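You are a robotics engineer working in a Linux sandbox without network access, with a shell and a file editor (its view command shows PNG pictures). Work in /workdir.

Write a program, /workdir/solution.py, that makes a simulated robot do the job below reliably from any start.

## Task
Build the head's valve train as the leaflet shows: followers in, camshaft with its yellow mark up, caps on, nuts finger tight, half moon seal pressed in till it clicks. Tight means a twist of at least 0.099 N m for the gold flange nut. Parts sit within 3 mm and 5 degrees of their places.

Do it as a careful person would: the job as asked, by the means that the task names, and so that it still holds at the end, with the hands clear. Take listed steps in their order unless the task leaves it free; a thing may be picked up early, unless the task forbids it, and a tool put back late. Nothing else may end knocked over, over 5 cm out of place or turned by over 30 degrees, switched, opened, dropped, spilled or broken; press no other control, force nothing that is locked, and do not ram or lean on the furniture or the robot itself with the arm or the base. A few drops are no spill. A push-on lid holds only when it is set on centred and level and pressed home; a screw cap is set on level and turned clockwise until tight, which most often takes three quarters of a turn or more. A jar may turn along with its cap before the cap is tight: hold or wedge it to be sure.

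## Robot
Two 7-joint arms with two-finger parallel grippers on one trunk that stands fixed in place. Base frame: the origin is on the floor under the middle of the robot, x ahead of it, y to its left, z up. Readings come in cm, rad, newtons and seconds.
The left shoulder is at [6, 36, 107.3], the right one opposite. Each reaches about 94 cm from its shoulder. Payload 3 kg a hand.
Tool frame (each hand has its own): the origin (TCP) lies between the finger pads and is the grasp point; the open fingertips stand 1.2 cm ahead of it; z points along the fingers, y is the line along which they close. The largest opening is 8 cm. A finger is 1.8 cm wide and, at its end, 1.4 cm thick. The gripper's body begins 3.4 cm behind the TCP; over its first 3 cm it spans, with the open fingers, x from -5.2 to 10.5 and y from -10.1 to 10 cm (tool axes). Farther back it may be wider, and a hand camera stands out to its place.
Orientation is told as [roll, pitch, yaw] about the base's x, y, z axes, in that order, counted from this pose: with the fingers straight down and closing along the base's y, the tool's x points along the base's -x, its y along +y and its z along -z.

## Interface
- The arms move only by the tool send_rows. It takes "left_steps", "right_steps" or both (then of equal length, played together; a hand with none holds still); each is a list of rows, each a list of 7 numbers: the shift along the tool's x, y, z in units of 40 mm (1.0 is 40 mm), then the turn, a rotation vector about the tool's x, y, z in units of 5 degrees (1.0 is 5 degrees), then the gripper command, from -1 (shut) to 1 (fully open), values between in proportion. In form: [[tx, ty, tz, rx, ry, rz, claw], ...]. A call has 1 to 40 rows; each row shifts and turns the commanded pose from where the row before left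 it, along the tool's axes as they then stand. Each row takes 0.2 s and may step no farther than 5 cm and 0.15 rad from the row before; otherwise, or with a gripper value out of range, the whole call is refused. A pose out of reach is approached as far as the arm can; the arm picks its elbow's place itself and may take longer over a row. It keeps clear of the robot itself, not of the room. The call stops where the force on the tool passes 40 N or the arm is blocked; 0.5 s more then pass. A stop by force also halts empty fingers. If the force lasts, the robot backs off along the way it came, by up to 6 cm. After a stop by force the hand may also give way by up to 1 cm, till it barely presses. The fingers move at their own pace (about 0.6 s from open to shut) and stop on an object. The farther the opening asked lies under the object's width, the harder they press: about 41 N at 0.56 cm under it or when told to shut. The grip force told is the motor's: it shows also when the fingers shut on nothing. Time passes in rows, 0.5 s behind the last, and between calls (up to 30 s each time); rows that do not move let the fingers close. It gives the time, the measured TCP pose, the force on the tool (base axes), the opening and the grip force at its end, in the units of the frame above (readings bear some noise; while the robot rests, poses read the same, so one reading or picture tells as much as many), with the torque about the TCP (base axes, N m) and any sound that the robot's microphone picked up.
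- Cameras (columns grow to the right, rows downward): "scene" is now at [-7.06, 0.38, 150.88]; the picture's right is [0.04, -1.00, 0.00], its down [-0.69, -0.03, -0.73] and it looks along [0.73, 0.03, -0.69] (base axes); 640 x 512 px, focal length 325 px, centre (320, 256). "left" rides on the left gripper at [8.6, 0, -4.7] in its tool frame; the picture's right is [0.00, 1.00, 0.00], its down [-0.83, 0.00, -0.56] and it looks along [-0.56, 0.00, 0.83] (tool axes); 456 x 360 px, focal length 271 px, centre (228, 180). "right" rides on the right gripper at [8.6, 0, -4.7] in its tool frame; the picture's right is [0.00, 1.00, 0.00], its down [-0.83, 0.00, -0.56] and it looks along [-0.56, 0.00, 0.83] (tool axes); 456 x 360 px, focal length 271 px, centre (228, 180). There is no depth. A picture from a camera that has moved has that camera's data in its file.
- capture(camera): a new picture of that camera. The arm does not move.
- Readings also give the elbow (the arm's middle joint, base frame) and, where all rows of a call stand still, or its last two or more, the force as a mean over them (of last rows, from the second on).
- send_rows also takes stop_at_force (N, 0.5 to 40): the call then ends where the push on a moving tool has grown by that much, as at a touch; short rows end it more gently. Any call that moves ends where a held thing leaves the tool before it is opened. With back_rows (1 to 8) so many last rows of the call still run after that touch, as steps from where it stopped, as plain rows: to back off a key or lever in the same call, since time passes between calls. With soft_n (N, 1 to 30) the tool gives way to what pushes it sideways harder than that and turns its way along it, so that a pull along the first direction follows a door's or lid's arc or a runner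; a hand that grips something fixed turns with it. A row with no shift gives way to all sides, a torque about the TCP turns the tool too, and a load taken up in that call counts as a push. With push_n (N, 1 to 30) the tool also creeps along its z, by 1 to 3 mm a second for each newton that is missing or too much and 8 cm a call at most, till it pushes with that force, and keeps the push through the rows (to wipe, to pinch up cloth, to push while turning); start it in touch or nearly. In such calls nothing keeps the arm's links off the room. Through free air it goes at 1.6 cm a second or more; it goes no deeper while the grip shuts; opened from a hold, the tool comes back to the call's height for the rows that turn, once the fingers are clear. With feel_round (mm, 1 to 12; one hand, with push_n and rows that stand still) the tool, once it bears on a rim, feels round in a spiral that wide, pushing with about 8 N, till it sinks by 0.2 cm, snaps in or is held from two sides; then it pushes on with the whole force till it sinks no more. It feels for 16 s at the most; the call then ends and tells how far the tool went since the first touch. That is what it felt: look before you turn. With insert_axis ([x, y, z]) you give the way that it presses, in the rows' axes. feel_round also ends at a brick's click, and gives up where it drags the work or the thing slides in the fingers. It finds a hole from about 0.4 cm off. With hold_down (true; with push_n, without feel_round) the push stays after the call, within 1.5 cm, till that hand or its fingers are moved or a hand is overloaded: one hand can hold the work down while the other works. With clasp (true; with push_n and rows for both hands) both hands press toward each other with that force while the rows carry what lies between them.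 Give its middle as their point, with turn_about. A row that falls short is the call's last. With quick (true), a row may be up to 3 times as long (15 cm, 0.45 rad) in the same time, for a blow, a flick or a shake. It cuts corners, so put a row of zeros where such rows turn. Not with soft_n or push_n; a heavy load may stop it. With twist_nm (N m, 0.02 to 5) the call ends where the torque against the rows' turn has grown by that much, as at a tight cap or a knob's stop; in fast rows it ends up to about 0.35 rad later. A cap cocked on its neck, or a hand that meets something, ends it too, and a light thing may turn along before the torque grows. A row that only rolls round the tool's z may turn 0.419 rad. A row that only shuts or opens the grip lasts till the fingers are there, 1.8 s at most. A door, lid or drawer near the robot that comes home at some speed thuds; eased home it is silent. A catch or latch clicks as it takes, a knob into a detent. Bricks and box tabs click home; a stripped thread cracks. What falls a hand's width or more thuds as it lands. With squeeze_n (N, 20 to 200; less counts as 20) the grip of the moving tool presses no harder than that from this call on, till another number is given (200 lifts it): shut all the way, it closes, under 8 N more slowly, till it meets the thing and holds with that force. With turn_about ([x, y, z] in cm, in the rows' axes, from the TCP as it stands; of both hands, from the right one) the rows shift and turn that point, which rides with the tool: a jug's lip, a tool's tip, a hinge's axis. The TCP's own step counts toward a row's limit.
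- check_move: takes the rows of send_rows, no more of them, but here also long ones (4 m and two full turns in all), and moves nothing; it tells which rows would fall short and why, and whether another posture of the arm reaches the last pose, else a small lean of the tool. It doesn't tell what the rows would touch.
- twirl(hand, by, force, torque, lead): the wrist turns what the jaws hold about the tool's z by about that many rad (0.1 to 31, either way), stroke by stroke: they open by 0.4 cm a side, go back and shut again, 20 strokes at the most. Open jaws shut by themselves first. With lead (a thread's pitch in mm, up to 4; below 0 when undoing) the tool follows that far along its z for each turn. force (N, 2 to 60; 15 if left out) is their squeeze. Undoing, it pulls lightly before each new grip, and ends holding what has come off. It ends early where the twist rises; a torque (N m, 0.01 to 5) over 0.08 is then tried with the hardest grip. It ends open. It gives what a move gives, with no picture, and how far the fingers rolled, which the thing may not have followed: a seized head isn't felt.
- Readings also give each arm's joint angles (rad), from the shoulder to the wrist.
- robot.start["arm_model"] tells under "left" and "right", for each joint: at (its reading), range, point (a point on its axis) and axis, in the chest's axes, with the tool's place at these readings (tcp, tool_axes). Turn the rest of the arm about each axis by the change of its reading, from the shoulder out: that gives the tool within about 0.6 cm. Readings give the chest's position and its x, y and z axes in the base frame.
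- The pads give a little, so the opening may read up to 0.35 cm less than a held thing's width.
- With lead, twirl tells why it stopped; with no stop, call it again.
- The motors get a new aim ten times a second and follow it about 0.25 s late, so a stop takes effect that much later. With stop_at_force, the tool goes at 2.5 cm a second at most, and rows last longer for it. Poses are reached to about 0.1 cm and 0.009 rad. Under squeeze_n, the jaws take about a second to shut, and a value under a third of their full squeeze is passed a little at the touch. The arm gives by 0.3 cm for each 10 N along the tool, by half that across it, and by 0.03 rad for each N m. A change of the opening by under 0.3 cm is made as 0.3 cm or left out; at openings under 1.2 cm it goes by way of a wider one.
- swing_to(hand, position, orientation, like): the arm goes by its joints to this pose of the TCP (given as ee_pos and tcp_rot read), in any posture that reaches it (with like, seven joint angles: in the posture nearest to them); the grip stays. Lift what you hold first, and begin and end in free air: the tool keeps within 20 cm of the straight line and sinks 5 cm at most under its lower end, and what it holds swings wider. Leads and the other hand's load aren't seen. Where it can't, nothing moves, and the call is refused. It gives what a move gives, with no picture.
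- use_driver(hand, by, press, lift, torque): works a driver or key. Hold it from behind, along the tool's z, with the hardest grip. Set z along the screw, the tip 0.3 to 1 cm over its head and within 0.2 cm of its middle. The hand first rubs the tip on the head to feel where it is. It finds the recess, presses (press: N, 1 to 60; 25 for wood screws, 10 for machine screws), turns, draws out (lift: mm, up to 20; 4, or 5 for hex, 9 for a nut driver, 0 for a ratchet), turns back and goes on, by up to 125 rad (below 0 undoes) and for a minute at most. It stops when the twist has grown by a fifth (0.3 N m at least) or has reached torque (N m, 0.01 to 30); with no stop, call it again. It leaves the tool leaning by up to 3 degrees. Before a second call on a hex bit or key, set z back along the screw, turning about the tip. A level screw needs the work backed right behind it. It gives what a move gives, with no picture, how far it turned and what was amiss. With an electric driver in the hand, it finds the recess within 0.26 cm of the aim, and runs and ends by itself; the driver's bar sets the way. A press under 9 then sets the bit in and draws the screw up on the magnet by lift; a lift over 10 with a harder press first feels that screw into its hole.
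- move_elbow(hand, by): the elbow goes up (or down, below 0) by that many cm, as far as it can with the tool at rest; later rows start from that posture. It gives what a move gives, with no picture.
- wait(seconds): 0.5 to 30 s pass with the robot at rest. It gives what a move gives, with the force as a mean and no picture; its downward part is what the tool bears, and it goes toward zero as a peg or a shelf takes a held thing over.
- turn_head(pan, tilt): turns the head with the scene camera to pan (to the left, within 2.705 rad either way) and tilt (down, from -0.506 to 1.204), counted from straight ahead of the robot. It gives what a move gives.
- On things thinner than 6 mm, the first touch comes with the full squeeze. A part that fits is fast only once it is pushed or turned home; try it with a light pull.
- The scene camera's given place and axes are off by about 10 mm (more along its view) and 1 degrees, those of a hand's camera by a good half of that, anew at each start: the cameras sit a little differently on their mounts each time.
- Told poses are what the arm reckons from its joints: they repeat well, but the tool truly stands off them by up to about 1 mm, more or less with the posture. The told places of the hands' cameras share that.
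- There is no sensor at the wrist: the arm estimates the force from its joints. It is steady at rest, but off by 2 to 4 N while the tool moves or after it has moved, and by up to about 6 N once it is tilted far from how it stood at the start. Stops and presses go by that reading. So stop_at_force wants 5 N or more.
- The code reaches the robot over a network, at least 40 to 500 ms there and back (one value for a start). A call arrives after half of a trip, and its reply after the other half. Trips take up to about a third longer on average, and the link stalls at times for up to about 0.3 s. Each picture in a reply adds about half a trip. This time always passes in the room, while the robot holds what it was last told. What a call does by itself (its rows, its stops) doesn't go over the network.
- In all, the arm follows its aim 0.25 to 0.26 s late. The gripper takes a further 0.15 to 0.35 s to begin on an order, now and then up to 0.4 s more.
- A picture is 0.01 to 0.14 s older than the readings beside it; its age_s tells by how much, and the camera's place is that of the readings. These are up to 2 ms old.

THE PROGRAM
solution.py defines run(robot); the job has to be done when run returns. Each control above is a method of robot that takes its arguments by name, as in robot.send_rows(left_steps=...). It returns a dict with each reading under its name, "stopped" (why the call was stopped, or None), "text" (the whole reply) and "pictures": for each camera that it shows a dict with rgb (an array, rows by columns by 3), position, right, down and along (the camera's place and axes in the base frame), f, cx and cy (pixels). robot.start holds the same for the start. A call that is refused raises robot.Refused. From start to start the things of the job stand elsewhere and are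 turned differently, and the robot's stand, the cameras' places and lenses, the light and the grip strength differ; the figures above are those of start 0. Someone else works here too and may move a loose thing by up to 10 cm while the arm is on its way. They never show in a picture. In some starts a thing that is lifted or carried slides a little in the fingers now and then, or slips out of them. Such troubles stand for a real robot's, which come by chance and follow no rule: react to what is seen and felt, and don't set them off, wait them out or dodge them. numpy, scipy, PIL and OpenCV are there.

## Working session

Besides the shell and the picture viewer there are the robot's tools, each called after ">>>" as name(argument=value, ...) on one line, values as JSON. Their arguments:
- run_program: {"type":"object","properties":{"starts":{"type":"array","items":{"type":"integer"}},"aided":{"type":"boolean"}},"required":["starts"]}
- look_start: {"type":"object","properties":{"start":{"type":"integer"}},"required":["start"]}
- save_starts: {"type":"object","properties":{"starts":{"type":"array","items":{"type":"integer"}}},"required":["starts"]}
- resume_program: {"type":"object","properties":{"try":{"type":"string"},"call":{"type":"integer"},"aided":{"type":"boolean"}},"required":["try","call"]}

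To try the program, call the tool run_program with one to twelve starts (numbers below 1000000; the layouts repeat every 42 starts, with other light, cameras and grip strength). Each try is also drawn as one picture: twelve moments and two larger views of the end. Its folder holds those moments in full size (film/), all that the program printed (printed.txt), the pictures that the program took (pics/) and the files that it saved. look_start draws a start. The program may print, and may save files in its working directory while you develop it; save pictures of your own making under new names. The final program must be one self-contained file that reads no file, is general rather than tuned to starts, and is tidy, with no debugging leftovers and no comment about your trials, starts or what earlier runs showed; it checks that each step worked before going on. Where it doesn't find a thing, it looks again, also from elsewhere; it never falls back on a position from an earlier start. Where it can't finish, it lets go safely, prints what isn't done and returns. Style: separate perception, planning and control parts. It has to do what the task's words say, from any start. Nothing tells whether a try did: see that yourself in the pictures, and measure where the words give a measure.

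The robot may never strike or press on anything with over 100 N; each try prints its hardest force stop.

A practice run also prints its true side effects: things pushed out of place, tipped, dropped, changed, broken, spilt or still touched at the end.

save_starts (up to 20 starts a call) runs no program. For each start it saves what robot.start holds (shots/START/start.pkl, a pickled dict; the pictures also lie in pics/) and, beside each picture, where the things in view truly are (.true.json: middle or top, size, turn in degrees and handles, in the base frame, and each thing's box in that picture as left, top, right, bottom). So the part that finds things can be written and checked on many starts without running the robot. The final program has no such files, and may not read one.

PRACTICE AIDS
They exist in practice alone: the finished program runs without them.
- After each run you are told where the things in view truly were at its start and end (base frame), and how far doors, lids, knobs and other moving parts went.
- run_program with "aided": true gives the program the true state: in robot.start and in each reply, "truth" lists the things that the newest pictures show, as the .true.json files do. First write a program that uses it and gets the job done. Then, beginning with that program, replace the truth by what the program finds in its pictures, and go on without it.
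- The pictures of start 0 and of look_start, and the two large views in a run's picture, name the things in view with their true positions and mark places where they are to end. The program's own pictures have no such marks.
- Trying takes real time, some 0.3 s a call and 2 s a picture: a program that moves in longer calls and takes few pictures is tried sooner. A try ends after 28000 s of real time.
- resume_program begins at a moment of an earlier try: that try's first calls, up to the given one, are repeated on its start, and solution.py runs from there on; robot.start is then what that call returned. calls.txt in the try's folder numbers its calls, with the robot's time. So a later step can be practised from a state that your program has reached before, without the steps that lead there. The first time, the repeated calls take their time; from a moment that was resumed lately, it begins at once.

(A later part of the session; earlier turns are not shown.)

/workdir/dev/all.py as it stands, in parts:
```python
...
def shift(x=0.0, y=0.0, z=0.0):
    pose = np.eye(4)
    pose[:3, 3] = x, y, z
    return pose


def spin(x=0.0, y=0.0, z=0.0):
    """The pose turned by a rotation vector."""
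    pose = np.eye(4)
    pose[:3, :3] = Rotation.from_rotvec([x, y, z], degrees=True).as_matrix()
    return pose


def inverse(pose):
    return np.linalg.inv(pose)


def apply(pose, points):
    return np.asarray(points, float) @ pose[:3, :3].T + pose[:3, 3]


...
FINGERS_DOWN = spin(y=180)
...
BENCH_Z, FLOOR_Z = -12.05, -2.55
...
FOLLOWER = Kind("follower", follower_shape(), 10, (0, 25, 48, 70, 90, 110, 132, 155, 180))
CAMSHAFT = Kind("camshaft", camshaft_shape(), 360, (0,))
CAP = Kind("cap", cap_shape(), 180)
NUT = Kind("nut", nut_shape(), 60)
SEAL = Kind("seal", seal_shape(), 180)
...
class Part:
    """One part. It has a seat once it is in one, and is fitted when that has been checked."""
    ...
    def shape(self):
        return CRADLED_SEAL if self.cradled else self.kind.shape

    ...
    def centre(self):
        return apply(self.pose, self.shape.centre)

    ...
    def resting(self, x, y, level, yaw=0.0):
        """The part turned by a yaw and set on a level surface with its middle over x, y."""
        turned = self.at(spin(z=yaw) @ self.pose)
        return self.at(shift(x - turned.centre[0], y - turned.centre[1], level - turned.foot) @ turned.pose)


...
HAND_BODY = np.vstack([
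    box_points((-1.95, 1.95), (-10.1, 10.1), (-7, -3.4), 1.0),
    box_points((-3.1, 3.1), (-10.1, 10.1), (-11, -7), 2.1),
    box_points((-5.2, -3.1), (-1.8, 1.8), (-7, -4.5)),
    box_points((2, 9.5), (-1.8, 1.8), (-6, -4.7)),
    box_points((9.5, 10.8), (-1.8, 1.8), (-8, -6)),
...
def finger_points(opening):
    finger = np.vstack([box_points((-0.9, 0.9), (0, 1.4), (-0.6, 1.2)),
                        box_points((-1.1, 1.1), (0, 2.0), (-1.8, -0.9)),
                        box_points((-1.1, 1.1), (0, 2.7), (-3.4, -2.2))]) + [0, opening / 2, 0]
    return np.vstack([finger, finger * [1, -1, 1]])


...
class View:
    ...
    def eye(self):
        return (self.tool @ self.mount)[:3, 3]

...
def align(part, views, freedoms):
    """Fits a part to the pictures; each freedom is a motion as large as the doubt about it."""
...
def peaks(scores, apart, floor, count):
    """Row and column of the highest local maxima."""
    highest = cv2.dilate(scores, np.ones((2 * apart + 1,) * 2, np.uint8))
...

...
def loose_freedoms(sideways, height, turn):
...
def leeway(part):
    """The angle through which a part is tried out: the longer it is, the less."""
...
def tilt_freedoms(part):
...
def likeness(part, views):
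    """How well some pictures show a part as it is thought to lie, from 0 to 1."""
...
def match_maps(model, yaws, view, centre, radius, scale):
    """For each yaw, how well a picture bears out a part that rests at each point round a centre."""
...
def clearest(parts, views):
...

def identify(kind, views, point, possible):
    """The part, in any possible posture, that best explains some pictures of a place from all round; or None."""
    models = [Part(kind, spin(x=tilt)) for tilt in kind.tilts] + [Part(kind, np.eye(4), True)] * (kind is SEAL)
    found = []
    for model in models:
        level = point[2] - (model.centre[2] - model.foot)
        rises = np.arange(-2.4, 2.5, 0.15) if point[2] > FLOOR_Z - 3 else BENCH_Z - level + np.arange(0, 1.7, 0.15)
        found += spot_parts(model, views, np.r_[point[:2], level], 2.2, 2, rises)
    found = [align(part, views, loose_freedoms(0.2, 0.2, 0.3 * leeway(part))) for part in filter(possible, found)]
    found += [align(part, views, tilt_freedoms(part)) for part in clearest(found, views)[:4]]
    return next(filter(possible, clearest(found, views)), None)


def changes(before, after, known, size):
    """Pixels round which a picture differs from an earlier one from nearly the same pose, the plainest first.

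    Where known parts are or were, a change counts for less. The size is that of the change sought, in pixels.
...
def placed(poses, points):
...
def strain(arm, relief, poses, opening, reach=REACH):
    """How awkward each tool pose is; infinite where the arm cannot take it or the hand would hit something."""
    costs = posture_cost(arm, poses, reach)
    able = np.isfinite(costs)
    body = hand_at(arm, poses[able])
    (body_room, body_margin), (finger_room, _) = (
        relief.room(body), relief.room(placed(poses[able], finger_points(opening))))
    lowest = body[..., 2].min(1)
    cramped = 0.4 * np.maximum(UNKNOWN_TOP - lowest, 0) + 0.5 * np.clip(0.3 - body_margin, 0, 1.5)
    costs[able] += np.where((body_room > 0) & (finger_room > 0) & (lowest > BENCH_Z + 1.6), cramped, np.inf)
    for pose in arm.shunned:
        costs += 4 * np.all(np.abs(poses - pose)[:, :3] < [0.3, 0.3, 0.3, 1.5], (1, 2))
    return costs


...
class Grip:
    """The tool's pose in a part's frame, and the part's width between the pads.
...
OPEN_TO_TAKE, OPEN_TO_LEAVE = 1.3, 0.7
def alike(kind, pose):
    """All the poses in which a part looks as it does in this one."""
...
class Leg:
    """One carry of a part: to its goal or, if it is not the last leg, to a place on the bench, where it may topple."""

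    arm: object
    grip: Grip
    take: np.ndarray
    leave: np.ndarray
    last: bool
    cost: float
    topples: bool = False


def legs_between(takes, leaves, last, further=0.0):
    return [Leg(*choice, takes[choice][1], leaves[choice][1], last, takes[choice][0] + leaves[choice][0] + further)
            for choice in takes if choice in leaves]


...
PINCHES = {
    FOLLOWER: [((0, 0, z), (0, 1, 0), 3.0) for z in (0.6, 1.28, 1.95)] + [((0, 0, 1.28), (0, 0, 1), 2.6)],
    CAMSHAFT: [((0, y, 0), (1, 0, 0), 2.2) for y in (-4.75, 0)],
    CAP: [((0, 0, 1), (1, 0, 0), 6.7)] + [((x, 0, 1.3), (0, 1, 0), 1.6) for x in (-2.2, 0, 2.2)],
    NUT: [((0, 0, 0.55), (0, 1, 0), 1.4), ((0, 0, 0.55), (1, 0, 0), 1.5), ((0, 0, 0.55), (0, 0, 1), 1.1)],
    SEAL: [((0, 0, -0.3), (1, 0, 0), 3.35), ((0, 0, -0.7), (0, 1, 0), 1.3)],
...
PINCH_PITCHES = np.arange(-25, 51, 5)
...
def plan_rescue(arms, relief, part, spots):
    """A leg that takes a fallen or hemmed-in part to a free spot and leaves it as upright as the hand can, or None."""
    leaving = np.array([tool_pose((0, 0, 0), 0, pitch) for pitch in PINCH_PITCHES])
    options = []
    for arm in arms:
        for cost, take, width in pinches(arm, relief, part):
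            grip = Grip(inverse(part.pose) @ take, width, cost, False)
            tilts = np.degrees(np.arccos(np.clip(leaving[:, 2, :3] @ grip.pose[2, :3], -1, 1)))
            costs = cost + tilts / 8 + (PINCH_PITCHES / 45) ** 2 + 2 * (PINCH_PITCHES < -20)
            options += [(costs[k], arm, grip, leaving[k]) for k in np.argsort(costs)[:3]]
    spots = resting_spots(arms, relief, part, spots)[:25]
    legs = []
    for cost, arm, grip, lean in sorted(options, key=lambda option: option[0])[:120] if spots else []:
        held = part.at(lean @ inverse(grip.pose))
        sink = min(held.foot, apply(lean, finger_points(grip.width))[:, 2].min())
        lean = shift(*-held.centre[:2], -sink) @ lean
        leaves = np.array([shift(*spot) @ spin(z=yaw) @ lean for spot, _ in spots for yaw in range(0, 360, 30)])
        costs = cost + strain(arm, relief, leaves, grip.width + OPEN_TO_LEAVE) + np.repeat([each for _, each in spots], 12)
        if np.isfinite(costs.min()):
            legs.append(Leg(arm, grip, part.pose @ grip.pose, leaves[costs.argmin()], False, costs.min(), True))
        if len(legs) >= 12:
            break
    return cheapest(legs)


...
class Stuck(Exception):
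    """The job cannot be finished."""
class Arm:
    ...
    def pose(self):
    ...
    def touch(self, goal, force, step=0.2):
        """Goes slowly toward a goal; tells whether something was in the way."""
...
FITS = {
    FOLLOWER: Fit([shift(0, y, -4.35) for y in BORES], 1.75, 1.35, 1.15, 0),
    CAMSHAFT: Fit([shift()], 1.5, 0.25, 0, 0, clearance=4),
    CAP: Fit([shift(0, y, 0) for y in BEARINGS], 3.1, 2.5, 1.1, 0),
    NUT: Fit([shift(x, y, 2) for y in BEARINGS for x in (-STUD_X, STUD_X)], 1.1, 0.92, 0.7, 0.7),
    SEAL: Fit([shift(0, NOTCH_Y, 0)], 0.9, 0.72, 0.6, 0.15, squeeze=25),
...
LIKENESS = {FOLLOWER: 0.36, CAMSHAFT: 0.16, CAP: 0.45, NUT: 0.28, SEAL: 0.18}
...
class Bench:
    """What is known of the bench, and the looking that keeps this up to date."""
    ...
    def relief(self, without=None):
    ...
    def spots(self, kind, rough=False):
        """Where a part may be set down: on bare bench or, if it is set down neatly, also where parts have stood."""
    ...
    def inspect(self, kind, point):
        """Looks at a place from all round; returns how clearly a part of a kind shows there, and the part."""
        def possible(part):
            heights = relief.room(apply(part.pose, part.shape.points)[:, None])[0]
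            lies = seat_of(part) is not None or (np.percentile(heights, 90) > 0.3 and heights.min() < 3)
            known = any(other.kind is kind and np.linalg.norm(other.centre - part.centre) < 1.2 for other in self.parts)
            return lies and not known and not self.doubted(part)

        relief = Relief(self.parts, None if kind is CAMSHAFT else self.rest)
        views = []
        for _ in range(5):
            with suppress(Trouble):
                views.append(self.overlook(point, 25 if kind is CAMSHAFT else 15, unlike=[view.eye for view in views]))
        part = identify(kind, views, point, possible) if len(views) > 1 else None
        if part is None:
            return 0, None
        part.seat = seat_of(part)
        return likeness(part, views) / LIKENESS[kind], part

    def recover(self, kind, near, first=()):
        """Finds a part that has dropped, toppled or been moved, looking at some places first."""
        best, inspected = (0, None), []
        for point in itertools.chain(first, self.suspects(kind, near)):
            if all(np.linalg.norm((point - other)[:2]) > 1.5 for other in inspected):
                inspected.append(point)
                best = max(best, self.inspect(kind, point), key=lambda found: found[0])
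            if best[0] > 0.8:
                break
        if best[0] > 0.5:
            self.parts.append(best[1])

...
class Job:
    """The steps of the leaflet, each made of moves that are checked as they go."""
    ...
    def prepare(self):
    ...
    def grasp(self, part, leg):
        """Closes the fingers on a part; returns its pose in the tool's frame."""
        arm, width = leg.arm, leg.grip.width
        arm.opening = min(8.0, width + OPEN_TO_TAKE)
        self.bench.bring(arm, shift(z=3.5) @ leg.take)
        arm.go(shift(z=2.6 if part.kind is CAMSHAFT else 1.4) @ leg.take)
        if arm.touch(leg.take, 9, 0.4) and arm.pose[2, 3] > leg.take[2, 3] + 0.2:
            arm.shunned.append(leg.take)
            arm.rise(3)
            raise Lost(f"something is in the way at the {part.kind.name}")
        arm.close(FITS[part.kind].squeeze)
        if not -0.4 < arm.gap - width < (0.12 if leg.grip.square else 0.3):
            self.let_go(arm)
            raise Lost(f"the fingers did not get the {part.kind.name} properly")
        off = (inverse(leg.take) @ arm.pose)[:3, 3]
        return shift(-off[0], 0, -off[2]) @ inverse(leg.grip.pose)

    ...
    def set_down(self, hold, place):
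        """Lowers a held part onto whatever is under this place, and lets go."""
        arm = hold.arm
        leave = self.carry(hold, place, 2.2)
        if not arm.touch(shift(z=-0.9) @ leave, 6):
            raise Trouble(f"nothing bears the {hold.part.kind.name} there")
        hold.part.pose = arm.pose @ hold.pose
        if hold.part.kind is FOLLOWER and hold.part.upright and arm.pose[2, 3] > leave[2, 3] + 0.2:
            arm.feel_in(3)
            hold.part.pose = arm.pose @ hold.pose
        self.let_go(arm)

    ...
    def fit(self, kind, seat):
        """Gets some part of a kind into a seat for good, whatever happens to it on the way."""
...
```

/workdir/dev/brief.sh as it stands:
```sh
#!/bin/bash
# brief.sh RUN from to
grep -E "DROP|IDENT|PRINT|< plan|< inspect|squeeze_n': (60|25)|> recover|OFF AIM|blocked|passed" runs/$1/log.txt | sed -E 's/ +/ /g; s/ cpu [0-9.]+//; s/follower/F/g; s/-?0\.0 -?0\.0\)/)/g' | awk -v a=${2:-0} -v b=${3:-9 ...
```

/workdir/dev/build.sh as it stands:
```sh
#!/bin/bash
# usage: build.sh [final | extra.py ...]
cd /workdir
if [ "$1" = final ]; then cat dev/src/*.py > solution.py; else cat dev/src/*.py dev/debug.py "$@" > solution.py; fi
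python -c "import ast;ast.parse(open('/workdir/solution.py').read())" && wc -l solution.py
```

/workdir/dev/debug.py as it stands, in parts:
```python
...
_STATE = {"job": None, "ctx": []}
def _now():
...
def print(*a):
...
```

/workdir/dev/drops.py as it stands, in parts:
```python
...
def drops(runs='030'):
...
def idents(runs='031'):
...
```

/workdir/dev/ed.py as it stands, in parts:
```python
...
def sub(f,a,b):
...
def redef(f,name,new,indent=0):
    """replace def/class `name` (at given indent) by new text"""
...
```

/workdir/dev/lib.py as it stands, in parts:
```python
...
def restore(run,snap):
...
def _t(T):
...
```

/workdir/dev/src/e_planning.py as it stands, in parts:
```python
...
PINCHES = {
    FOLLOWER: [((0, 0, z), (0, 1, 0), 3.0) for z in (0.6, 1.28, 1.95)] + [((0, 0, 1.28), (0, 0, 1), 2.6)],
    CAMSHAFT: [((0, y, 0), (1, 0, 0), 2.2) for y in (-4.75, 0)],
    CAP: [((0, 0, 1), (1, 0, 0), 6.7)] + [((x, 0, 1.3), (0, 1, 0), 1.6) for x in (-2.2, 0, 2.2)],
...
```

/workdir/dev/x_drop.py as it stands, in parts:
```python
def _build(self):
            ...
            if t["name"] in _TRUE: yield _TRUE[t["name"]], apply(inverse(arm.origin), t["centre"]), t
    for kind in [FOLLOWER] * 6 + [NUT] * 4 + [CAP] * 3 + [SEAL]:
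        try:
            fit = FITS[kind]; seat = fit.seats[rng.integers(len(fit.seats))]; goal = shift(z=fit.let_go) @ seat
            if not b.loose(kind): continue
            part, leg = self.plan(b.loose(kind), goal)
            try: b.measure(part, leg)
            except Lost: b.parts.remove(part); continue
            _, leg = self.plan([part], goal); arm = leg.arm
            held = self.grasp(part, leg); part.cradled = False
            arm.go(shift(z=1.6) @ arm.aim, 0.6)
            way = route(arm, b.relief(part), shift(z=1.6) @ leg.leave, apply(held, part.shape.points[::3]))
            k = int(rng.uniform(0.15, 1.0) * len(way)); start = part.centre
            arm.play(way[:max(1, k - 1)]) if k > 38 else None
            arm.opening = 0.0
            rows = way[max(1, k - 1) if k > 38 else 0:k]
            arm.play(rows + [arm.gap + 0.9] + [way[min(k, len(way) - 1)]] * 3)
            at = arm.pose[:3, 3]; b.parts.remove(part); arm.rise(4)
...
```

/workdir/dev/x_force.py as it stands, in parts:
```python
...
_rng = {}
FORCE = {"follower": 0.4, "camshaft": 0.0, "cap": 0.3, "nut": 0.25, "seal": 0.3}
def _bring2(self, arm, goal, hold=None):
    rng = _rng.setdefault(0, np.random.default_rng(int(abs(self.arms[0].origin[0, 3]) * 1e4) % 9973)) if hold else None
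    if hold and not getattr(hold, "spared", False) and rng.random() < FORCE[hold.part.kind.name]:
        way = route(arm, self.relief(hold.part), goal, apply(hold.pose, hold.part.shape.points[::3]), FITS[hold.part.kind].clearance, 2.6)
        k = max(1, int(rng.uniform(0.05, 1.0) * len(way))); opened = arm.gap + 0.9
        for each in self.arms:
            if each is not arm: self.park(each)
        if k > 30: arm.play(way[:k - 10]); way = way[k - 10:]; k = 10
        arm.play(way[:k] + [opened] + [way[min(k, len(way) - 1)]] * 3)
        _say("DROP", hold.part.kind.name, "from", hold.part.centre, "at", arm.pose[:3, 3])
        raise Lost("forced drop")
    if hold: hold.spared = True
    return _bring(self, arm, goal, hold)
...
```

```bash
cd /workdir; python - <<'E'
exec(open('dev/ed.py').read())
redef('d_','spot_parts','''
def spot_parts(model, views, centre, radius, count, rises=None):
    """Where, round a point of a level surface, pictures show a part in the model's posture.

    With rises, the part may rest that much higher; the search is then finer, and its finds may lie close together.
    """
    scale = 4 if model.kind is CAMSHAFT else 9 if rises is None else 15
    rises, apart = ([0], scale) if rises is None else (rises, 2)
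    span = model.kind.symmetry if abs(model.pose[2, 2]) > 0.99 else 360
    yaws = np.arange(0, span, min(15, np.degrees(0.24 / min(model.shape.radius, 7.5))))
    scores = 0
    for view in views:
        maps = match_maps(model, yaws, view, centre, radius, scale)
        sight = model.resting(*centre).centre - view.eye
        scores += np.array([np.roll(maps, np.round(rise * scale * sight[:2] / sight[2]).astype(int), (2, 1)) for rise in rises])
    steps = (np.arange(scores.shape[2]) - scores.shape[2] // 2) / scale
    best = scores.max((0, 1)) * (np.hypot(*np.meshgrid(steps, steps)) < radius) / len(views)
    found = []
    for row, column in peaks(best, apart, 0.05, count):
        rise, yaw = np.unravel_index(scores[:, :, row, column].argmax(), scores.shape[:2])
        found.append(model.resting(*centre + [steps[column], steps[row], rises[rise]], yaws[yaw]))
    return found
''')
E
cat > /tmp/t6.py <<'E'
exec(open('/workdir/dev/drops.py').read())
import time
D=idents(); count=25
sel=[d for d in D if d['c'] is not None and d['tilt']==90 and np.linalg.norm((d['pt']-d['c'])[:2])<2.2][:22][int(sys.argv[1])::2]
for d in sel:
    V=d['L']['V']; views=[V[i] for i in d['vs']]; model=Part(FOLLOWER,spin(x=90)); t=time.process_time()
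    found=spot_parts(model,views,np.r_[d['pt'][:2],BENCH_Z],2.6,count,np.arange(0,1.7,.15)); t1=time.process_time()
    e=[np.linalg.norm(p.centre-d['c']) for p in found]; c=clearest(found,views); e2=[np.linalg.norm(p.centre-d['c']) for p in c]
    f2=clearest([align(part, views, loose_freedoms(0.2, 0.2, 0.4 * leeway(part))) for part in c[:5]],views)
    print(d['run'][4:],d['vs'][0],d['score'],len(found),'nearest %.2f rank %d/%d'%(min(e),np.argmin(e),np.argmin(e2)),' | '.join('%.2f %.2f'%(np.linalg.norm(q.centre-d['c']),likeness(q,views)/.36) for q in f2[:2]),'%.1f %.1f'%(t1-t,time.process_time()-t1),flush=True)
E
python /tmp/t6.py 0 > /tmp/o1 & python /tmp/t6.py 1 > /tmp/o2; wait; cat /tmp/o1 /tmp/o2
```

```text
start1 214 0.72 25 nearest 0.09 rank 0/0 0.07 0.72 | 0.08 0.71 2.2 1.4
start14 36 0.588 25 nearest 0.15 rank 0/0 0.09 0.75 | 0.77 0.52 2.2 1.3
start14 80 0.627 25 nearest 0.09 rank 6/0 0.06 0.75 | 1.12 0.62 2.3 1.3
start14 165 0.573 25 nearest 0.14 rank 7/0 0.06 0.64 | 1.09 0.56 2.3 1.1
start14 200 0.562 25 nearest 0.09 rank 2/0 0.07 0.79 | 0.66 0.43 2.3 1.3
start14 351 0.521 25 nearest 0.07 rank 0/0 0.13 0.79 | 0.61 0.41 2.4 1.3
start14 468 0.54 25 nearest 0.06 rank 0/0 0.07 0.81 | 0.65 0.50 2.5 1.4
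start14 567 0.502 25 nearest 0.07 rank 0/0 0.09 0.76 | 0.97 0.45 2.4 1.4
start14 670 0.464 25 nearest 0.06 rank 0/0 0.06 0.74 | 0.76 0.50 2.4 1.5
start14 761 0.5 25 nearest 0.07 rank 0/0 0.09 0.74 | 1.16 0.52 2.3 1.2
start7 61 1.252 25 nearest 0.30 rank 1/5 0.79 0.50 | 1.43 0.44 2.2 1.1
start14 24 0.608 25 nearest 0.03 rank 0/0 0.08 0.72 | 0.56 0.56 2.3 1.5
start14 48 0.634 25 nearest 0.06 rank 1/0 0.04 0.81 | 0.46 0.63 2.3 1.3
start14 86 0.548 25 nearest 0.18 rank 10/1 0.10 0.63 | 1.14 0.54 2.3 1.1
start14 194 0.69 25 nearest 0.37 rank 1/0 0.09 0.78 | 0.39 0.65 2.4 1.5
start14 287 0.559 25 nearest 0.55 rank 3/0 0.93 0.53 | 0.58 0.40 2.4 1.1
start14 435 0.829 25 nearest 0.06 rank 0/0 0.12 0.83 | 0.59 0.49 2.4 1.4
start14 516 0.477 25 nearest 0.07 rank 0/0 0.06 0.75 | 1.14 0.48 2.4 1.4
start14 615 0.489 25 nearest 0.06 rank 0/0 0.09 0.73 | 0.82 0.47 2.3 1.5
start14 724 0.502 25 nearest 0.14 rank 2/0 0.14 0.68 | 0.64 0.53 2.4 1.2
start14 818 0.753 25 nearest 0.06 rank 0/0 0.10 0.77 | 0.74 0.54 2.3 1.2
```

```bash
cd /workdir; grep -n -m3 -B3 "blocked" runs/031_start16/log.txt | sed -E 's/ +/ /g' | cut -c1-260 | head -14; echo; grep -h "passed\|40 N" runs/031_start{0,14,21}/log.txt | grep -v PRINT | sed -E 's/ +/ /g' | cut -c1-200; echo; dev/brief.sh 031_start14 1600 3000 200 | grep -v "inspect\|recover\|TRUE \[\]"
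```

```text
1287-[ 4633.0] > measure follower(-5.71 19.36 -10.49 | 7.1 0.0 0.0) Leg[left take(-5.71 19.36 -8.08 | -102.9 -23.0 0.0) leave(-14.00 26.00 -9.64 | 160.0 -23.0 0.0) last=False w=3.0 cost=4.09]
1288-[ 4652.7] look 528 left (-12.15 15.62 -3.93 | -150.1 42.0 -0.2) true follower head [-5.46 19.36 -9.77] tool [1.78 0.11 9.46] yaw -78.0 tilt 0 q 
1289-[ 4658.6] RACK left -0.2 wrist [-9.92 33.18 15.12] model [-11.43 31.69 15.93] left [-0.75 -0.58 0.31]
1290:[ 4658.6] #1323 left 28 {} (-6.05 18.79 -1.70 | -103.4 -23.3 0.3) gap 5.78 F [-1.3, 1.3, 0.7] | row 26 (left hand): the arm was blocked; the commanded pose is now the measured one 
1291:[ 4658.6] PRINT the left arm was stopped on its way: stopped in row 26 (left hand): the arm was blocked; the commanded pose is now the measured one
--
1295-[ 4676.4] RACK left -0.1 wrist [-10.1 33.18 12.48] model [-11.5 31.73 13.23] left [-0.74 -0.59 0.32]
1296-[ 4676.4] OFF AIM (-5.71 19.36 -4.58 | -102.9 -23.0 0.0) (-6.00 18.94 -4.44 | -103.4 -23.3 0.4) [0.162, 1.096, 0.726, 1.485, -0.438, 0.6, -0.944] [-1.3, -0.2, 0.5]
1297-[ 4677.6] RACK left -0.1 wrist [-10.06 33.2 12.39] model [-11.51 31.72 13.14] left [-0.74 -0.59 0.32]
1298:[ 4677.6] #1327 left 3 {} (-6.21 19.04 -4.67 | -103.2 -23.0 -0.3) gap 5.81 F [-2.3, 1.0, 0.6] | row 3 (left hand): the arm was blocked; the commanded pose is now the measured one 

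[ 2065.1] #590 left 3 {'squeeze_n': 60} (-4.73 -15.17 0.41 | -180.0 40.3 0.6) gap 0.98 F [-1.3, 0.2, -0.6] | row 1 (left hand): the force on the tool passed its limit at 50 N (the readings are from af
[ 3102.0] #871 right 27 {'stop_at_force': 7} (0.90 -2.71 -0.43 | -179.8 7.9 0.0) gap 0.02 F [0.3, 0.0, 1.3] | row 21 (right hand): the force on the tool passed its limit at 40 N (the readings are from
[ 3187.8] #871 right 3 {'squeeze_n': 60} (-0.06 -6.91 -0.46 | -90.1 -5.2 0.3) gap 0.0 F [0.6, 1.3, 0.1] | row 1 (right hand): the force on the tool passed its limit at 40 N (the readings are from afte
[ 1228.1] #341 left 3 {'squeeze_n': 60} (-4.66 -15.19 0.19 | 177.3 40.5 -3.0) gap 0.84 F [-0.3, -0.8, 0.6] | row 1 (left hand): the force on the tool passed its limit at 49 N (the readings are from af
[ 1409.2] #388 left 3 {'squeeze_n': 60} (-4.86 -15.27 0.42 | 174.8 40.2 -6.8) gap 1.08 F [-0.1, -1.1, 0.6] | row 1 (left hand): the force on the tool passed its limit at 51 N (the readings are from af

[ 1605.4] #427 right 3 {'squeeze_n': 60} (-17.03 27.58 -9.51 | -33.7 -24.8 0.1) gap 2.88 F [0.5, 1.9, -0.2] | 
[ 1642.1] IDENT F [-15.69 21.99 -9.96] [177, 178, 179, 180, 181] -> [-15.11 21.58 -10.9 ] tilt 175 TRUE ['[-15.12 21.58 -10.74] tilt 180']
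[ 1642.1] < plan [F(-15.22 21.64 -9.60 | 3.5 -4.4 177.2), Leg[left take(-15.05 21.61 -9.77 | 172.8 -15.0 2.1) leave(-15.48 25.68 -9.57 | -120.0 45.0 0.0) last=False w=3.0 cost=18.09]]
[ 1679.7] #451 left 3 {'squeeze_n': 60} (-15.04 21.66 -9.79 | 172.7 -15.1 2.1) gap 2.93 F [0.2, 1.7, 2.5] | 
[ 1708.1] PRINT nothing bears the F there
[ 1708.1] < plan [F(-15.20 21.61 -9.87 | 3.4 -4.5 177.1), Leg[right take(-15.12 21.47 -10.03 | 114.2 -15.0 -3.4) leave(-15.82 26.97 -9.56 | 150.0 45.0 0.0) last=False w=3.0 cost=18.32]]
[ 1734.2] #468 right 3 {'squeeze_n': 60} (-15.12 21.51 -10.06 | 114.4 -14.9 -3.2) gap 2.97 F [0.3, 1.0, 1.3] | 
[ 1739.5] DROP F from [-15.09 21.55 -11.16] at [-15.25 22.75 -5.56]
[ 1739.5] PRINT forced drop
[ 1787.9] IDENT F [-12.16 20.05 -10.26] [187, 188, 189, 190, 191] -> [-13.25 21.46 -10.83] tilt 176 TRUE ['[-13.22 21.5 -10.82] tilt 180', '[-13.32 21.48 -10.74] tilt 180']
[ 1787.9] < plan [F(-13.35 21.48 -9.53 | 3.8 -4.3 178.8), Leg[left take(-13.19 21.46 -9.70 | 173.6 -15.0 0.4) leave(-14.72 27.43 -9.56 | -120.0 45.0 0.0) last=False w=3.0 cost=18.36]]
[ 1825.2] #491 left 3 {'squeeze_n': 60} (-13.22 21.41 -9.65 | 173.5 -15.1 0.5) gap 2.92 F [0.7, -1.0, 1.5] | 
[ 1873.4] IDENT F [-14.18 28.18 -10.29] [194, 195, 196, 197, 198] -> [-15.2 27.11 -10.78] tilt 79 TRUE ['[-15.03 27.28 -10.54] tilt 90']
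[ 1916.4] IDENT F [-14.61 25.71 -10.22] [200, 201, 202, 203, 204] -> [-15.33 27.59 -10.55] tilt 90 TRUE ['[-14.91 27.31 -10.62] tilt 90']
[ 2013.1] IDENT F [ -8.81 24.41 -10.21] [210, 211, 212, 213, 214] -> [ -8.8 26.94 -10.4 ] tilt 115 TRUE ['[-7.21 27.99 -9.82] tilt 0']
[ 2260.5] < plan [F(-14.57 28.22 -11.03 | -31.3 7.6 78.7), Leg[right take(-15.59 26.46 -10.22 | 61.3 -15.0 -2.3) leave(-15.84 22.05 -9.41 | 150.0 45.0 0.0) last=False w=3.0 cost=6.39]]
[ 2275.6] #608 right 3 {'squeeze_n': 60} (-15.57 26.43 -10.24 | 60.9 -14.9 -2.4) gap 2.9 F [0.3, 0.5, -0.3] | 
[ 2281.1] DROP F from [-15.2 27.11 -10.78] at [-15.65 25.88 -6.45]
[ 2281.1] PRINT forced drop
[ 2315.0] IDENT F [-17.06 23.56 -10.2 ] [243, 244, 245, 246, 247] -> [-16.71 23.83 -10.52] tilt 13 TRUE ['[-16.82 23.61 -10.82] tilt 0']
[ 2315.0] < plan [F(-16.58 24.08 -11.79 | 19.5 -9.3 8.5), Leg[left take(-16.77 23.71 -9.89 | 60.3 -0.0 0.4) leave(-15.03 29.00 -10.04 | 0.0 1) last=False w=3.0 cost=0.65]]
[ 2342.0] #628 left 3 {'squeeze_n': 60} (-16.80 23.71 -9.89 | 60.3 -0.1 0.4) gap 2.9 F [-0.8, 2.1, 0.8] | 
[ 2346.7] DROP F from [-16.71 23.83 -10.52] at [-16.72 23.69 -7.07]
[ 2346.7] PRINT forced drop
[ 2391.3] IDENT F [-16.43 23.08 -10.16] [250, 251, 252, 253, 254] -> [-16.23 23.11 -10.65] tilt 0 TRUE ['[-16.12 23.11 -10.82] tilt 0']
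[ 2391.3] < plan [F(-16.23 23.11 -11.95 | 4.5 ), Leg[right take(-16.23 23.11 -9.69 | 114.5 -8.0 0.0) leave(0.00 -12.30 -0.94 | 90.0 -8.0 0.0) last=True w=3.0 cost=0.61]]
[ 2423.1] < plan [F(-16.28 23.14 -11.95 | 4.5 ), Leg[right take(-16.28 23.14 -9.69 | 114.5 -8.0 0.0) leave(0.00 -12.30 -0.94 | 90.0 -8.0 0.0) last=True w=3.0 cost=0.61]]
[ 2431.3] #654 right 3 {'squeeze_n': 60} (-16.20 23.10 -9.68 | 114.5 -8.3 0.0) gap 2.92 F [-0.3, 0.6, -0.2] | 
[ 2468.6] < plan [F(-7.31 27.85 -10.61 | 7.1 ), Leg[left take(-7.31 27.85 -8.46 | -72.9 ) leave(-15.00 25.75 -9.90 | -70.0 ) last=False w=3.0 cost=1.00]]
[ 2491.5] < plan [F(-7.22 28.03 -11.01 | 7.1 ), Leg[left take(-7.22 28.03 -8.78 | -72.9 5.0 -0.0) leave(-15.00 25.75 -9.83 | -70.0 5.0 -0.0) last=False w=3.0 cost=1.06]]
[ 2501.5] #677 left 3 {'squeeze_n': 60} (-7.24 28.11 -8.78 | -72.7 5.0 0.0) gap 2.92 F [0.0, 0.0, 2.0] | 
[ 2516.5] < plan [F(-15.00 25.66 -12.02 | -69.9 0.1 0.1), Leg[right take(-15.01 25.66 -9.79 | 140.1 5.0 -0.1) leave(0.00 -6.90 -0.98 | 90.0 5.0 0.0) last=True w=3.0 cost=0.63]]
[ 2536.9] < plan [F(-15.20 25.75 -11.94 | -69.9 0.1 0.1), Leg[right take(-15.20 25.75 -9.72 | 140.1 5.0 -0.1) leave(0.00 -6.90 -0.98 | 90.0 5.0 0.0) last=True w=3.0 cost=0.63]]
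[ 2544.9] #694 right 3 {'squeeze_n': 60} (-15.21 25.71 -9.72 | 139.9 4.9 -0.2) gap 2.92 F [-0.5, 1.7, -1.0] | 
[ 2579.8] < plan [F(-1.50 26.52 -10.67 | 7.1 ), Leg[left take(-1.50 26.52 -8.37 | -122.9 11.0 0.0) leave(-15.00 25.75 -9.75 | -70.0 11.0 0.0) last=False w=3.0 cost=2.16]]
[ 2602.6] < plan [F(-1.38 26.65 -11.00 | 14.3 ), Leg[left take(-1.38 26.65 -8.70 | -125.7 11.0 0.0) leave(-15.00 25.75 -9.75 | -70.0 11.0 0.0) last=False w=3.0 cost=2.55]]
[ 2613.2] #716 left 3 {'squeeze_n': 60} (-1.39 26.63 -8.71 | -125.8 11.1 0.2) gap 2.92 F [0.1, -0.6, 1.0] | 
[ 2618.7] DROP F from [-1.38 26.65 -9.7 ] at [-1.43 26.66 4.22]
[ 2618.7] PRINT forced drop
[ 2665.0] IDENT F [-1.46 26.62 -9.72] [271, 272, 273, 274, 275] -> [-1.62 26.6 -9.81] tilt 6 TRUE ['[-1.51 26.58 -9.82] tilt 0']
[ 2665.0] < plan [F(-1.75 26.57 -11.10 | 142.0 -3.8 4.7), Leg[left take(-1.52 26.62 -8.82 | -128.4 6.3 -3.8) leave(-15.00 25.75 -9.75 | -70.0 11.0 0.0) last=False w=3.0 cost=2.77]]
[ 2691.2] < plan [F(-1.73 26.55 -11.03 | 142.0 -3.8 4.7), Leg[left take(-1.49 26.60 -8.70 | -118.9 11.0 -4.6) leave(-15.00 25.75 -9.71 | -70.0 15.0 0.0) last=False w=3.0 cost=2.36]]
[ 2701.0] #741 left 3 {'squeeze_n': 60} (-1.49 26.65 -8.70 | -118.8 10.8 -4.9) gap 2.95 F [1.0, 0.3, 2.4] | 
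[ 2710.9] DROP F from [-1.6 26.58 -9.74] at [-14.97 25.74 -3.72]
[ 2710.9] PRINT forced drop
[ 2759.6] IDENT F [-15.03 31.32 -10.19] [280, 281, 282, 283, 284] -> [-13.33 33.12 -10.6 ] tilt 90 TRUE ['[-13.3 33.1 -10.62] tilt 90']
[ 2759.6] < plan [F(-13.65 31.86 -10.60 | 165.6 7.3 89.9), Leg[left take(-13.49 32.39 -10.15 | -104.6 5.0 -2.7) leave(-15.93 23.25 -10.16 | -120.0 4) last=False w=3.0 cost=10.36]]
[ 2781.0] #763 left 3 {'squeeze_n': 60} (-13.45 32.42 -10.12 | -104.5 5.2 -2.6) gap 2.9 F [1.1, 0.0, 1.9] | 
[ 2826.8] IDENT F [-15.49 24.01 -10.16] [287, 288, 289, 290, 291] -> [-15.08 24.76 -10.62] tilt 76 TRUE ['[-14.83 24.98 -10.54] tilt 90']
[ 2960.5] IDENT F [-12.6 24.29 -10.22] [298, 299, 300, 301, 302] -> [-14.82 24.98 -10.7 ] tilt 89 TRUE ['[-14.72 25.01 -10.62] tilt 90']
[ 2960.5] < plan [F(-15.56 23.92 -10.72 | 145.2 -5.7 89.3), Leg[left take(-14.79 25.08 -10.27 | -126.1 -15.0 4.5) leave(-14.60 29.99 -9.82 | -60.0 4) last=False w=3.0 cost=8.13]]
[ 2983.0] #814 left 3 {'squeeze_n': 60} (-14.84 25.13 -10.30 | -126.1 -15.2 4.6) gap 2.92 F [-0.2, -1.2, 2.2] | 
[ 2987.8] DROP F from [-14.82 24.98 -10.7 ] at [-14.77 25.57 -6.98]
[ 2987.8] PRINT forced drop
```

```bash
cd /workdir; awk '{t=$0; sub(/^\[ */,"",t); t=t+0; if (t>=1679 && t<=1709) print}' runs/031_start14/log.txt | sed -E 's/ +/ /g' | cut -c1-190 | head -20; grep -c "< inspect" runs/031_*/log.txt; grep -h "END cpu" runs/031_*/log.txt
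```

```text
[ 1679.7] #451 left 3 {'squeeze_n': 60} (-15.04 21.66 -9.79 | 172.7 -15.1 2.1) gap 2.93 F [0.2, 1.7, 2.5] | 
[ 1679.7] < grasp (-0.21 0.00 -0.13 | -10.6 19.6 -3.6) cpu 0.1
[ 1679.7] look 182 left (-15.04 21.66 -9.79 | 172.7 -15.1 2.1) true follower head [-15.02 21.61 -10.82] tool [0.29 0.01 0.99] yaw -173.0 tilt 180 q 
[ 1679.7] < seen [(-0.24 -0.10 -0.34 | -10.5 18.4 -3.4), 0.304] cpu 0.0
[ 1682.2] > set_down hold(-0.21 0.00 -0.13 | -10.6 19.6 -3.6) (-15.59 25.48 -9.64 | 82.5 -63.1 159.7)
[ 1687.4] look 183 left (-15.46 25.73 -7.37 | -119.9 44.9 0.2) true follower head [-15.01 26.51 -7.92] tool [ 0.25 -0. 1.03] yaw -93.0 tilt 120 q 
[ 1687.4] < seen [(-0.66 0.04 0.07 | -10.6 18.9 -3.5), 0.210] cpu 0.0
[ 1687.4] < seen [(-0.64 0.04 0.05 | -10.6 18.9 -3.5), 0.220] cpu 0.0
[ 1687.4] < seen [(-0.38 0.03 -0.12 | -10.3 13.0 -2.3), 0.291] cpu 0.0
[ 1693.4] #457 left 15 {'stop_at_force': 6} (-15.54 25.82 -9.67 | -120.0 44.7 0.0) gap 2.93 F [-0.6, 0.9, 5.0] | 
[ 1693.4] > put_back hold(-0.63 0.14 0.28 | -10.7 20.1 -3.7)
[ 1693.4] > set_down hold(-0.63 0.14 0.28 | -10.7 20.1 -3.7) (-15.22 21.64 -9.60 | 3.5 -4.4 177.2)
[ 1698.8] look 184 left (-14.55 21.80 -7.28 | 173.0 -15.4 2.2) true follower head [-14.52 21.81 -8.32] tool [ 0.3 -0.05 0.99] yaw -172.0 tilt 180 q 
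[ 1698.8] < seen [(-0.61 0.04 0.18 | -10.5 18.1 -3.3), 0.283] cpu 0.0
[ 1698.8] < seen [(-0.62 0.03 0.21 | -10.6 18.8 -3.4), 0.270] cpu 0.0
[ 1698.8] < seen [(-0.53 0.03 -0.04 | -10.2 12.1 -2.2), 0.312] cpu 0.0
[ 1704.5] #461 left 15 {'stop_at_force': 6} (-14.50 21.68 -9.77 | 172.6 -15.4 2.2) gap 2.93 F [-0.7, 1.1, 1.5] | row 14 (left hand): TOUCH; the commanded pose now lies on the row's line, as 
[ 1708.1] PRINT nothing bears the follower there
[ 1708.1] < plan [follower(-15.20 21.61 -9.87 | 3.4 -4.5 177.1), Leg[right take(-15.12 21.47 -10.03 | 114.2 -15.0 -3.4) leave(-15.82 26.97 -9.56 | 150.0 45.0 0.0) last=False w=3.0 cost=18.32
[ 1708.1] > grasp 
runs/031_start0/log.txt:170
runs/031_start1/log.txt:44
runs/031_start14/log.txt:134
runs/031_start16/log.txt:86
runs/031_start21/log.txt:116
runs/031_start7/log.txt:126
[ 9694.9]  END cpu 2216.119596132
[ 3084.2]  END cpu 582.445665681
[ 7795.7]  END cpu 1792.820132283
[ 5112.4]  END cpu 1225.1757158
[ 6970.5]  END cpu 1492.812172114
[ 7589.4]  END cpu 1641.532264861
```

```bash
cd /workdir; python - <<'E'
exec(open('dev/ed.py').read())
redef('d_','identify','''
def identify(kind, views, point, possible):
    """The part, in any possible posture, that best explains some pictures of a place from all round; or None."""
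    models = [Part(kind, spin(x=tilt)) for tilt in kind.tilts] + [Part(kind, np.eye(4), True)] * (kind is SEAL)
    found = []
    for model in models:
        in_head = point[2] - (model.centre[2] - model.foot) + np.array([-1.6, 0, 1.6])
        levels, rise = (in_head, 0.75) if point[2] > FLOOR_Z - 3 else (BENCH_Z + np.array([0.3, 1.2]), 0.45)
        guesses = [part for level in levels for part in spot_parts(
            model, views, np.r_[point[:2], level], 2.6, 15, np.arange(-rise, rise + 0.1, 0.15))]
        guesses = clearest(filter(possible, guesses), views)[:3]
        found += [align(part, views, loose_freedoms(0.2, 0.2, 0.4 * leeway(part))) for part in guesses]
    found = clearest(filter(possible, found), views)[:4]
    tilted = [align(part, views, tilt_freedoms(part)) for part in found]
    return max(filter(possible, found + tilted), key=lambda part: likeness(part, views) / (1.1 if part in tilted else 1), default=None)
''')
sub('g_','''        return likeness(part, views) / LIKENESS[kind], part
''','''        mirrors = kind is FOLLOWER and abs(part.pose[2, 2]) < 0.3 and not part.in_head
        return likeness(part, views) / LIKENESS[kind] / (0.68 if mirrors else 1), part
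''')
sub('g_','''returns how clearly a part of a kind shows there, and the part."""''','''returns how clearly a part of a kind shows there, and the part.

        A clarity of 1 is beyond doubt. Less is asked of a follower on its side, whose flank mirrors the bench.
        """''')
sub('g_','if best[0] > 0.8:','if best[0] > 1:')
sub('g_','if best[0] > 0.5:','if best[0] > 0.8:')
sub('g_','if not arm.touch(shift(z=-0.9) @ leave, 6):','if not arm.touch(shift(z=-2) @ leave, 6):')
sub('e_','''    FOLLOWER: [((0, 0, z), (0, 1, 0), 3.0) for z in (0.6, 1.28, 1.95)] + [((0, 0, 1.28), (0, 0, 1), 2.6)],''',
'''    FOLLOWER: [((0, 0, z), (0, 1, 0), 3.0) for z in (0.6, 1.28, 1.95)]
    + [((0, 0, 1.28), (0, 0, 1), 2.6), ((0, 0, 1.28), (0, 0.757, 0.653), 3.9)],''')
E
sed -n '/^PINCH_PITCHES/,/^@dataclass/p' dev/src/e_planning.py | head -30
```

```text
PINCH_PITCHES = np.arange(-25, 51, 5)


def pinches(arm, relief, part):
    """The cost, the tool's pose and the width for each way in which an arm can pinch a part as it lies."""
    leans = list(itertools.product(PINCH_PITCHES, (0, 0.45, 0.9)))
    tools = np.array([spin(y=pitch) @ FINGERS_DOWN @ shift(z=-back) for pitch, back in leans])
    flaws = np.array([(pitch / 45) ** 2 + 2 * back ** 2 for pitch, back in leans])
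    for (point, line, width), pose, sense in itertools.product(PINCHES[part.kind], alike(part.kind, part.pose), (1, -1)):
        x, y, z = sense * pose[:3, :3] @ line
        roll = np.degrees(np.arcsin(np.clip(z, -1, 1)))
        if abs(roll) < 22:
            poses = shift(*apply(pose, point)) @ spin(z=np.degrees(np.arctan2(-x, y))) @ spin(x=roll) @ tools
            costs = strain(arm, relief, poses, min(8, width + OPEN_TO_TAKE)) + flaws + abs(roll) / 6
            hand = np.vstack([finger_points(width + OPEN_TO_TAKE), HAND_BODY + [0, 0, 0.4]])
            clear = placed(poses, hand)[..., 2].min(1) > part.foot + 0.12
            yield from ((cost, tool, width) for cost, tool in zip(costs[clear], poses[clear]) if np.isfinite(cost))


def plan_rescue(arms, relief, part, spots):
    """A leg that takes a fallen or hemmed-in part to a free spot and leaves it as upright as the hand can, or None."""
    leaving = np.array([tool_pose((0, 0, 0), 0, pitch) for pitch in PINCH_PITCHES])
    options = []
    for arm in arms:
        for cost, take, width in pinches(arm, relief, part):
            grip = Grip(inverse(part.pose) @ take, width, cost, False)
            tilts = np.degrees(np.arccos(np.clip(leaving[:, 2, :3] @ grip.pose[2, :3], -1, 1)))
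            costs = cost + tilts / 8 + (PINCH_PITCHES / 45) ** 2 + 2 * (PINCH_PITCHES < -20)
            options += [(costs[k], arm, grip, leaving[k]) for k in np.argsort(costs)[:3]]
    spots = resting_spots(arms, relief, part, spots)[:25]
```

```bash
cd /workdir; python - <<'E'
exec(open('dev/ed.py').read())
redef('e_','pinches','''
def pinches(arm, relief, part):
    """The tool's pose and the grip for each way in which an arm can pinch a part as it lies.

    The pads close level, and turn a part that lies askew square to them.
    """
    leans = list(itertools.product(PINCH_PITCHES, (0, 0.45, 0.9)))
    tools = np.array([spin(y=pitch) @ FINGERS_DOWN @ shift(z=-back) for pitch, back in leans])
    flaws = np.array([(pitch / 45) ** 2 + 2 * back ** 2 for pitch, back in leans])
    for (point, line, width), pose, sense in itertools.product(PINCHES[part.kind], alike(part.kind, part.pose), (1, -1)):
        x, y, z = sense * pose[:3, :3] @ line
        askew = np.degrees(np.arctan2(z, np.hypot(x, y)))
        if abs(askew) < 24:
            middle = shift(*apply(pose, point)) @ spin(z=np.degrees(np.arctan2(-x, y)))
            costs = strain(arm, relief, middle @ tools, min(8, width + OPEN_TO_TAKE)) + flaws + abs(askew) / 6 + (width > 3.5)
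            hand = np.vstack([finger_points(width + OPEN_TO_TAKE), HAND_BODY + [0, 0, 0.4]])
            able = np.isfinite(costs) & (placed(middle @ tools, hand)[..., 2].min(1) > part.foot + 0.12)
            for tool, cost in zip(tools[able], costs[able]):
                yield middle @ tool, Grip(inverse(part.pose) @ middle @ spin(x=askew) @ tool, width, cost, False)
''')
sub('e_','''        for cost, take, width in pinches(arm, relief, part):
            grip = Grip(inverse(part.pose) @ take, width, cost, False)
''','''        for take, grip in pinches(arm, relief, part):
''')
sub('e_','costs = cost + tilts / 8 + (PINCH','costs = grip.cost + tilts / 8 + (PINCH')
sub('e_','options += [(costs[k], arm, grip, leaving[k]) for k in np.argsort(costs)[:3]]','options += [(costs[k], arm, grip, take, leaving[k]) for k in np.argsort(costs)[:3]]')
sub('e_','for cost, arm, grip, lean in sorted(options','for cost, arm, grip, take, lean in sorted(options')
sub('e_','legs.append(Leg(arm, grip, part.pose @ grip.pose, leaves','legs.append(Leg(arm, grip, take, leaves')
sub('e_','''    topples: bool = False
''','''    topples: bool = False

    def grasps(self, gap):
        """Whether fingers at this gap have the part as planned; a pinch may turn it as it closes."""
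        least, most = (-0.38 * self.grip.width, 1.15) if self.topples else (-0.4, 0.12 if self.grip.square else 0.3)
        return least < gap - self.grip.width < most
''')
sub('g_','if not -0.4 < arm.gap - width < (0.12 if leg.grip.square else 0.3):','if not leg.grasps(arm.gap):')
sub('g_','''        arm, width = leg.arm, leg.grip.width
        arm.opening = min(8.0, width + OPEN_TO_TAKE)''','''        arm = leg.arm
        arm.opening = min(8.0, leg.grip.width + OPEN_TO_TAKE)''')
sub('e_','costs += 4 * np.all(np.abs(poses - pose)[:, :3] < [0.3, 0.3, 0.3, 1.5], (1, 2))','costs += 10 * np.all(np.abs(poses - pose)[:, :3] < np.c_[np.full((3, 3), 0.3), (1.5, 1.5, 4.5)], (1, 2))')
E
cat > /tmp/t7.py <<'E'
exec(open('/workdir/dev/drops.py').read())
import time
D=idents()
cases=[('031_start0',319),('031_start1',24),('031_start21',37),('031_start14',80),('031_start14',287),('031_start7',61),('031_start14',243),('031_start16',57),('031_start14',177),('031_start1',207)]
for run,v0 in cases[int(sys.argv[1])::2]:
    d=next(d for d in D if d['run']==run and d['vs'][0]==v0); V=d['L']['V']; views=[V[i] for i in d['vs']]; kind=d['kind']
    snap=max(k for k,s in enumerate(d['L']['snaps']) if len(s['done'])<=sum(f for n,p,f in views[0].rec['parts']))
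    job,L=restore(run,snap); b=job.bench; b.parts=d['parts']
    it=iter(views); b.overlook=lambda *a,**k: next(it)
    t=time.process_time(); sc,p=b.inspect(kind,d['pt']); t1=time.process_time()
    b.parts.append(p)
    leg=plan_rescue(job.arms,b.relief(p),p,b.spots(kind,rough=True))
    print(run,v0,d['tilt'],'%.2f'%sc,(p.centre-d['c']).round(2),round(np.degrees(np.arccos(np.clip(p.pose[2,2],-1,1)))),'%.0fs %.0fs'%(t1-t,time.process_time()-t1),leg and (leg.arm.side,_t(leg.take),_t(leg.leave),leg.grip.width,round(leg.cost,1),round(np.degrees(np.arccos((leg.leave@inverse(leg.grip.pose))[2,2])))),flush=True)
E
python /tmp/t7.py 0 > /tmp/o1 2>&1 & python /tmp/t7.py 1 > /tmp/o2 2>&1; wait; cat /tmp/o1 /tmp/o2
```

```text
031_start0 319 46.0 1.40 [-0.01 -0.04  0.05] 48 62s 1s ('left', '(0.2 12.5 -0.8|-81 -5 0)', '(-20.3 19.5 -9.3|60 20 0)', 3.9, np.float64(12.3), 42)
031_start21 37 161.0 1.29 [0.02 0.09 0.01] 155 66s 2s ('right', '(-0.4 -7.2 -1.1|90 10 0)', '(-20.2 -23.2 -9.6|120 -20 0)', 3.0, np.float64(24.6), 133)
031_start14 287 90.0 0.81 [-0.37  0.19  0.23] 90 45s 3s ('left', '(-14.8 25.7 -10.3|-123 -10 0)', '(-15.7 30.6 -9.6|-60 45 -0)', 3.0, np.float64(7.3), 35)
031_start14 243 0.0 1.21 [-0.03 -0.03  0.39] 0 46s 3s ('right', '(-16.8 23.6 -9.8|24 -0 0)', '(-16.0 19.2 -10.1|120 -0 0)', 3.0, np.float64(0.6), 0)
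031_start14 177 180.0 1.12 [-0.08  0.05 -0.17] 180 42s 3s ('left', '(-15.2 21.6 -10.2|-110 -20 0)', '(-15.3 26.0 -9.9|-120 45 0)', 3.0, np.float64(18.0), 115)
031_start1 24 136.0 0.87 [-0.02 -0.03 -0.07] 132 62s 2s ('right', '(-0.3 -12.5 -0.9|80 -5 0)', '(-10.0 -17.2 -9.2|90 -15 0)', 3.9, np.float64(21.7), 130)
031_start14 80 90.0 0.91 [-0.5  -0.71  0.68] 90 47s 3s ('right', '(-16.8 27.9 -9.5|-33 -25 0)', '(-15.8 22.3 -9.4|150 45 0)', 3.0, np.float64(6.9), 20)
031_start7 61 90.0 1.86 [ 0.01 -0.    0.06] 90 47s 2s ('left', '(-6.5 26.5 -9.1|-161 5 0)', '(-20.0 17.0 -10.5|60 40 0)', 3.0, np.float64(12.5), 55)
031_start16 57 12.0 1.60 [ 0.09 -0.15  0.06] 12 64s 2s ('right', '(-0.3 -2.6 -1.1|-91 5 0)', '(-13.7 23.3 -10.1|60 15 -0)', 3.0, np.float64(3.6), 2)
031_start1 207 25.0 1.55 [-0.05 -0.1   0.03] 25 42s 2s ('right', '(-7.5 -19.4 -9.8|92 -20 0)', '(-12.0 -17.7 -9.8|90 -20 0)', 3.0, np.float64(7.5), 25)
```

```bash
cd /workdir; python - <<'E'
exec(open('dev/ed.py').read())
sub('d_','level], 2.6, 15, np','level], 2.6, 30, np')
p='dev/x_force.py'; s=open(p).read()
s=s.replace('rng.uniform(0.05, 1.0)','rng.uniform(0.05, 0.55)').replace('FORCE = {"follower": 0.4, "camshaft": 0.0, "cap": 0.3, "nut": 0.25, "seal": 0.3}','FORCE = {"follower": 0.35, "camshaft": 0.0, "cap": 0.0, "nut": 0.0, "seal": 0.0}')
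s=s.replace('''if hold and not getattr(hold, "spared", False) and''','''if hold and not getattr(hold, "spared", False) and not _STATE.get("rescuing") and''')
s=s.replace("% 9973))","% 9973 + SEED))")
s+='''
SEED = 1
_recover = Bench.recover
def _recover2(self, kind, near, first=()):
    n = len(self.parts); _recover(self, kind, near, first)
    if len(self.parts) == n: raise Stuck("DEV: not recovered")
    if _now() > 2600: raise Stuck("DEV: time")
Bench.recover = _recover2
_move = Job.move
def _move2(self, part, leg):
    _STATE["rescuing"] = leg.topples
    return _move(self, part, leg)
Job.move = _move2
'''
open(p,'w').write(s)
open('dev/x_fol.py','w').write('''
for _k in (CAMSHAFT, CAP, NUT, SEAL): FITS[_k] = replace(FITS[_k])
def _build(self):
    self.prepare()
    for seat in FITS[FOLLOWER].seats:
        self.fit(FOLLOWER, seat); self.done.append(FOLLOWER)
Job.build = _build
''')
E
dev/build.sh dev/x_force.py dev/x_fol.py
```

```text
2162 solution.py
```

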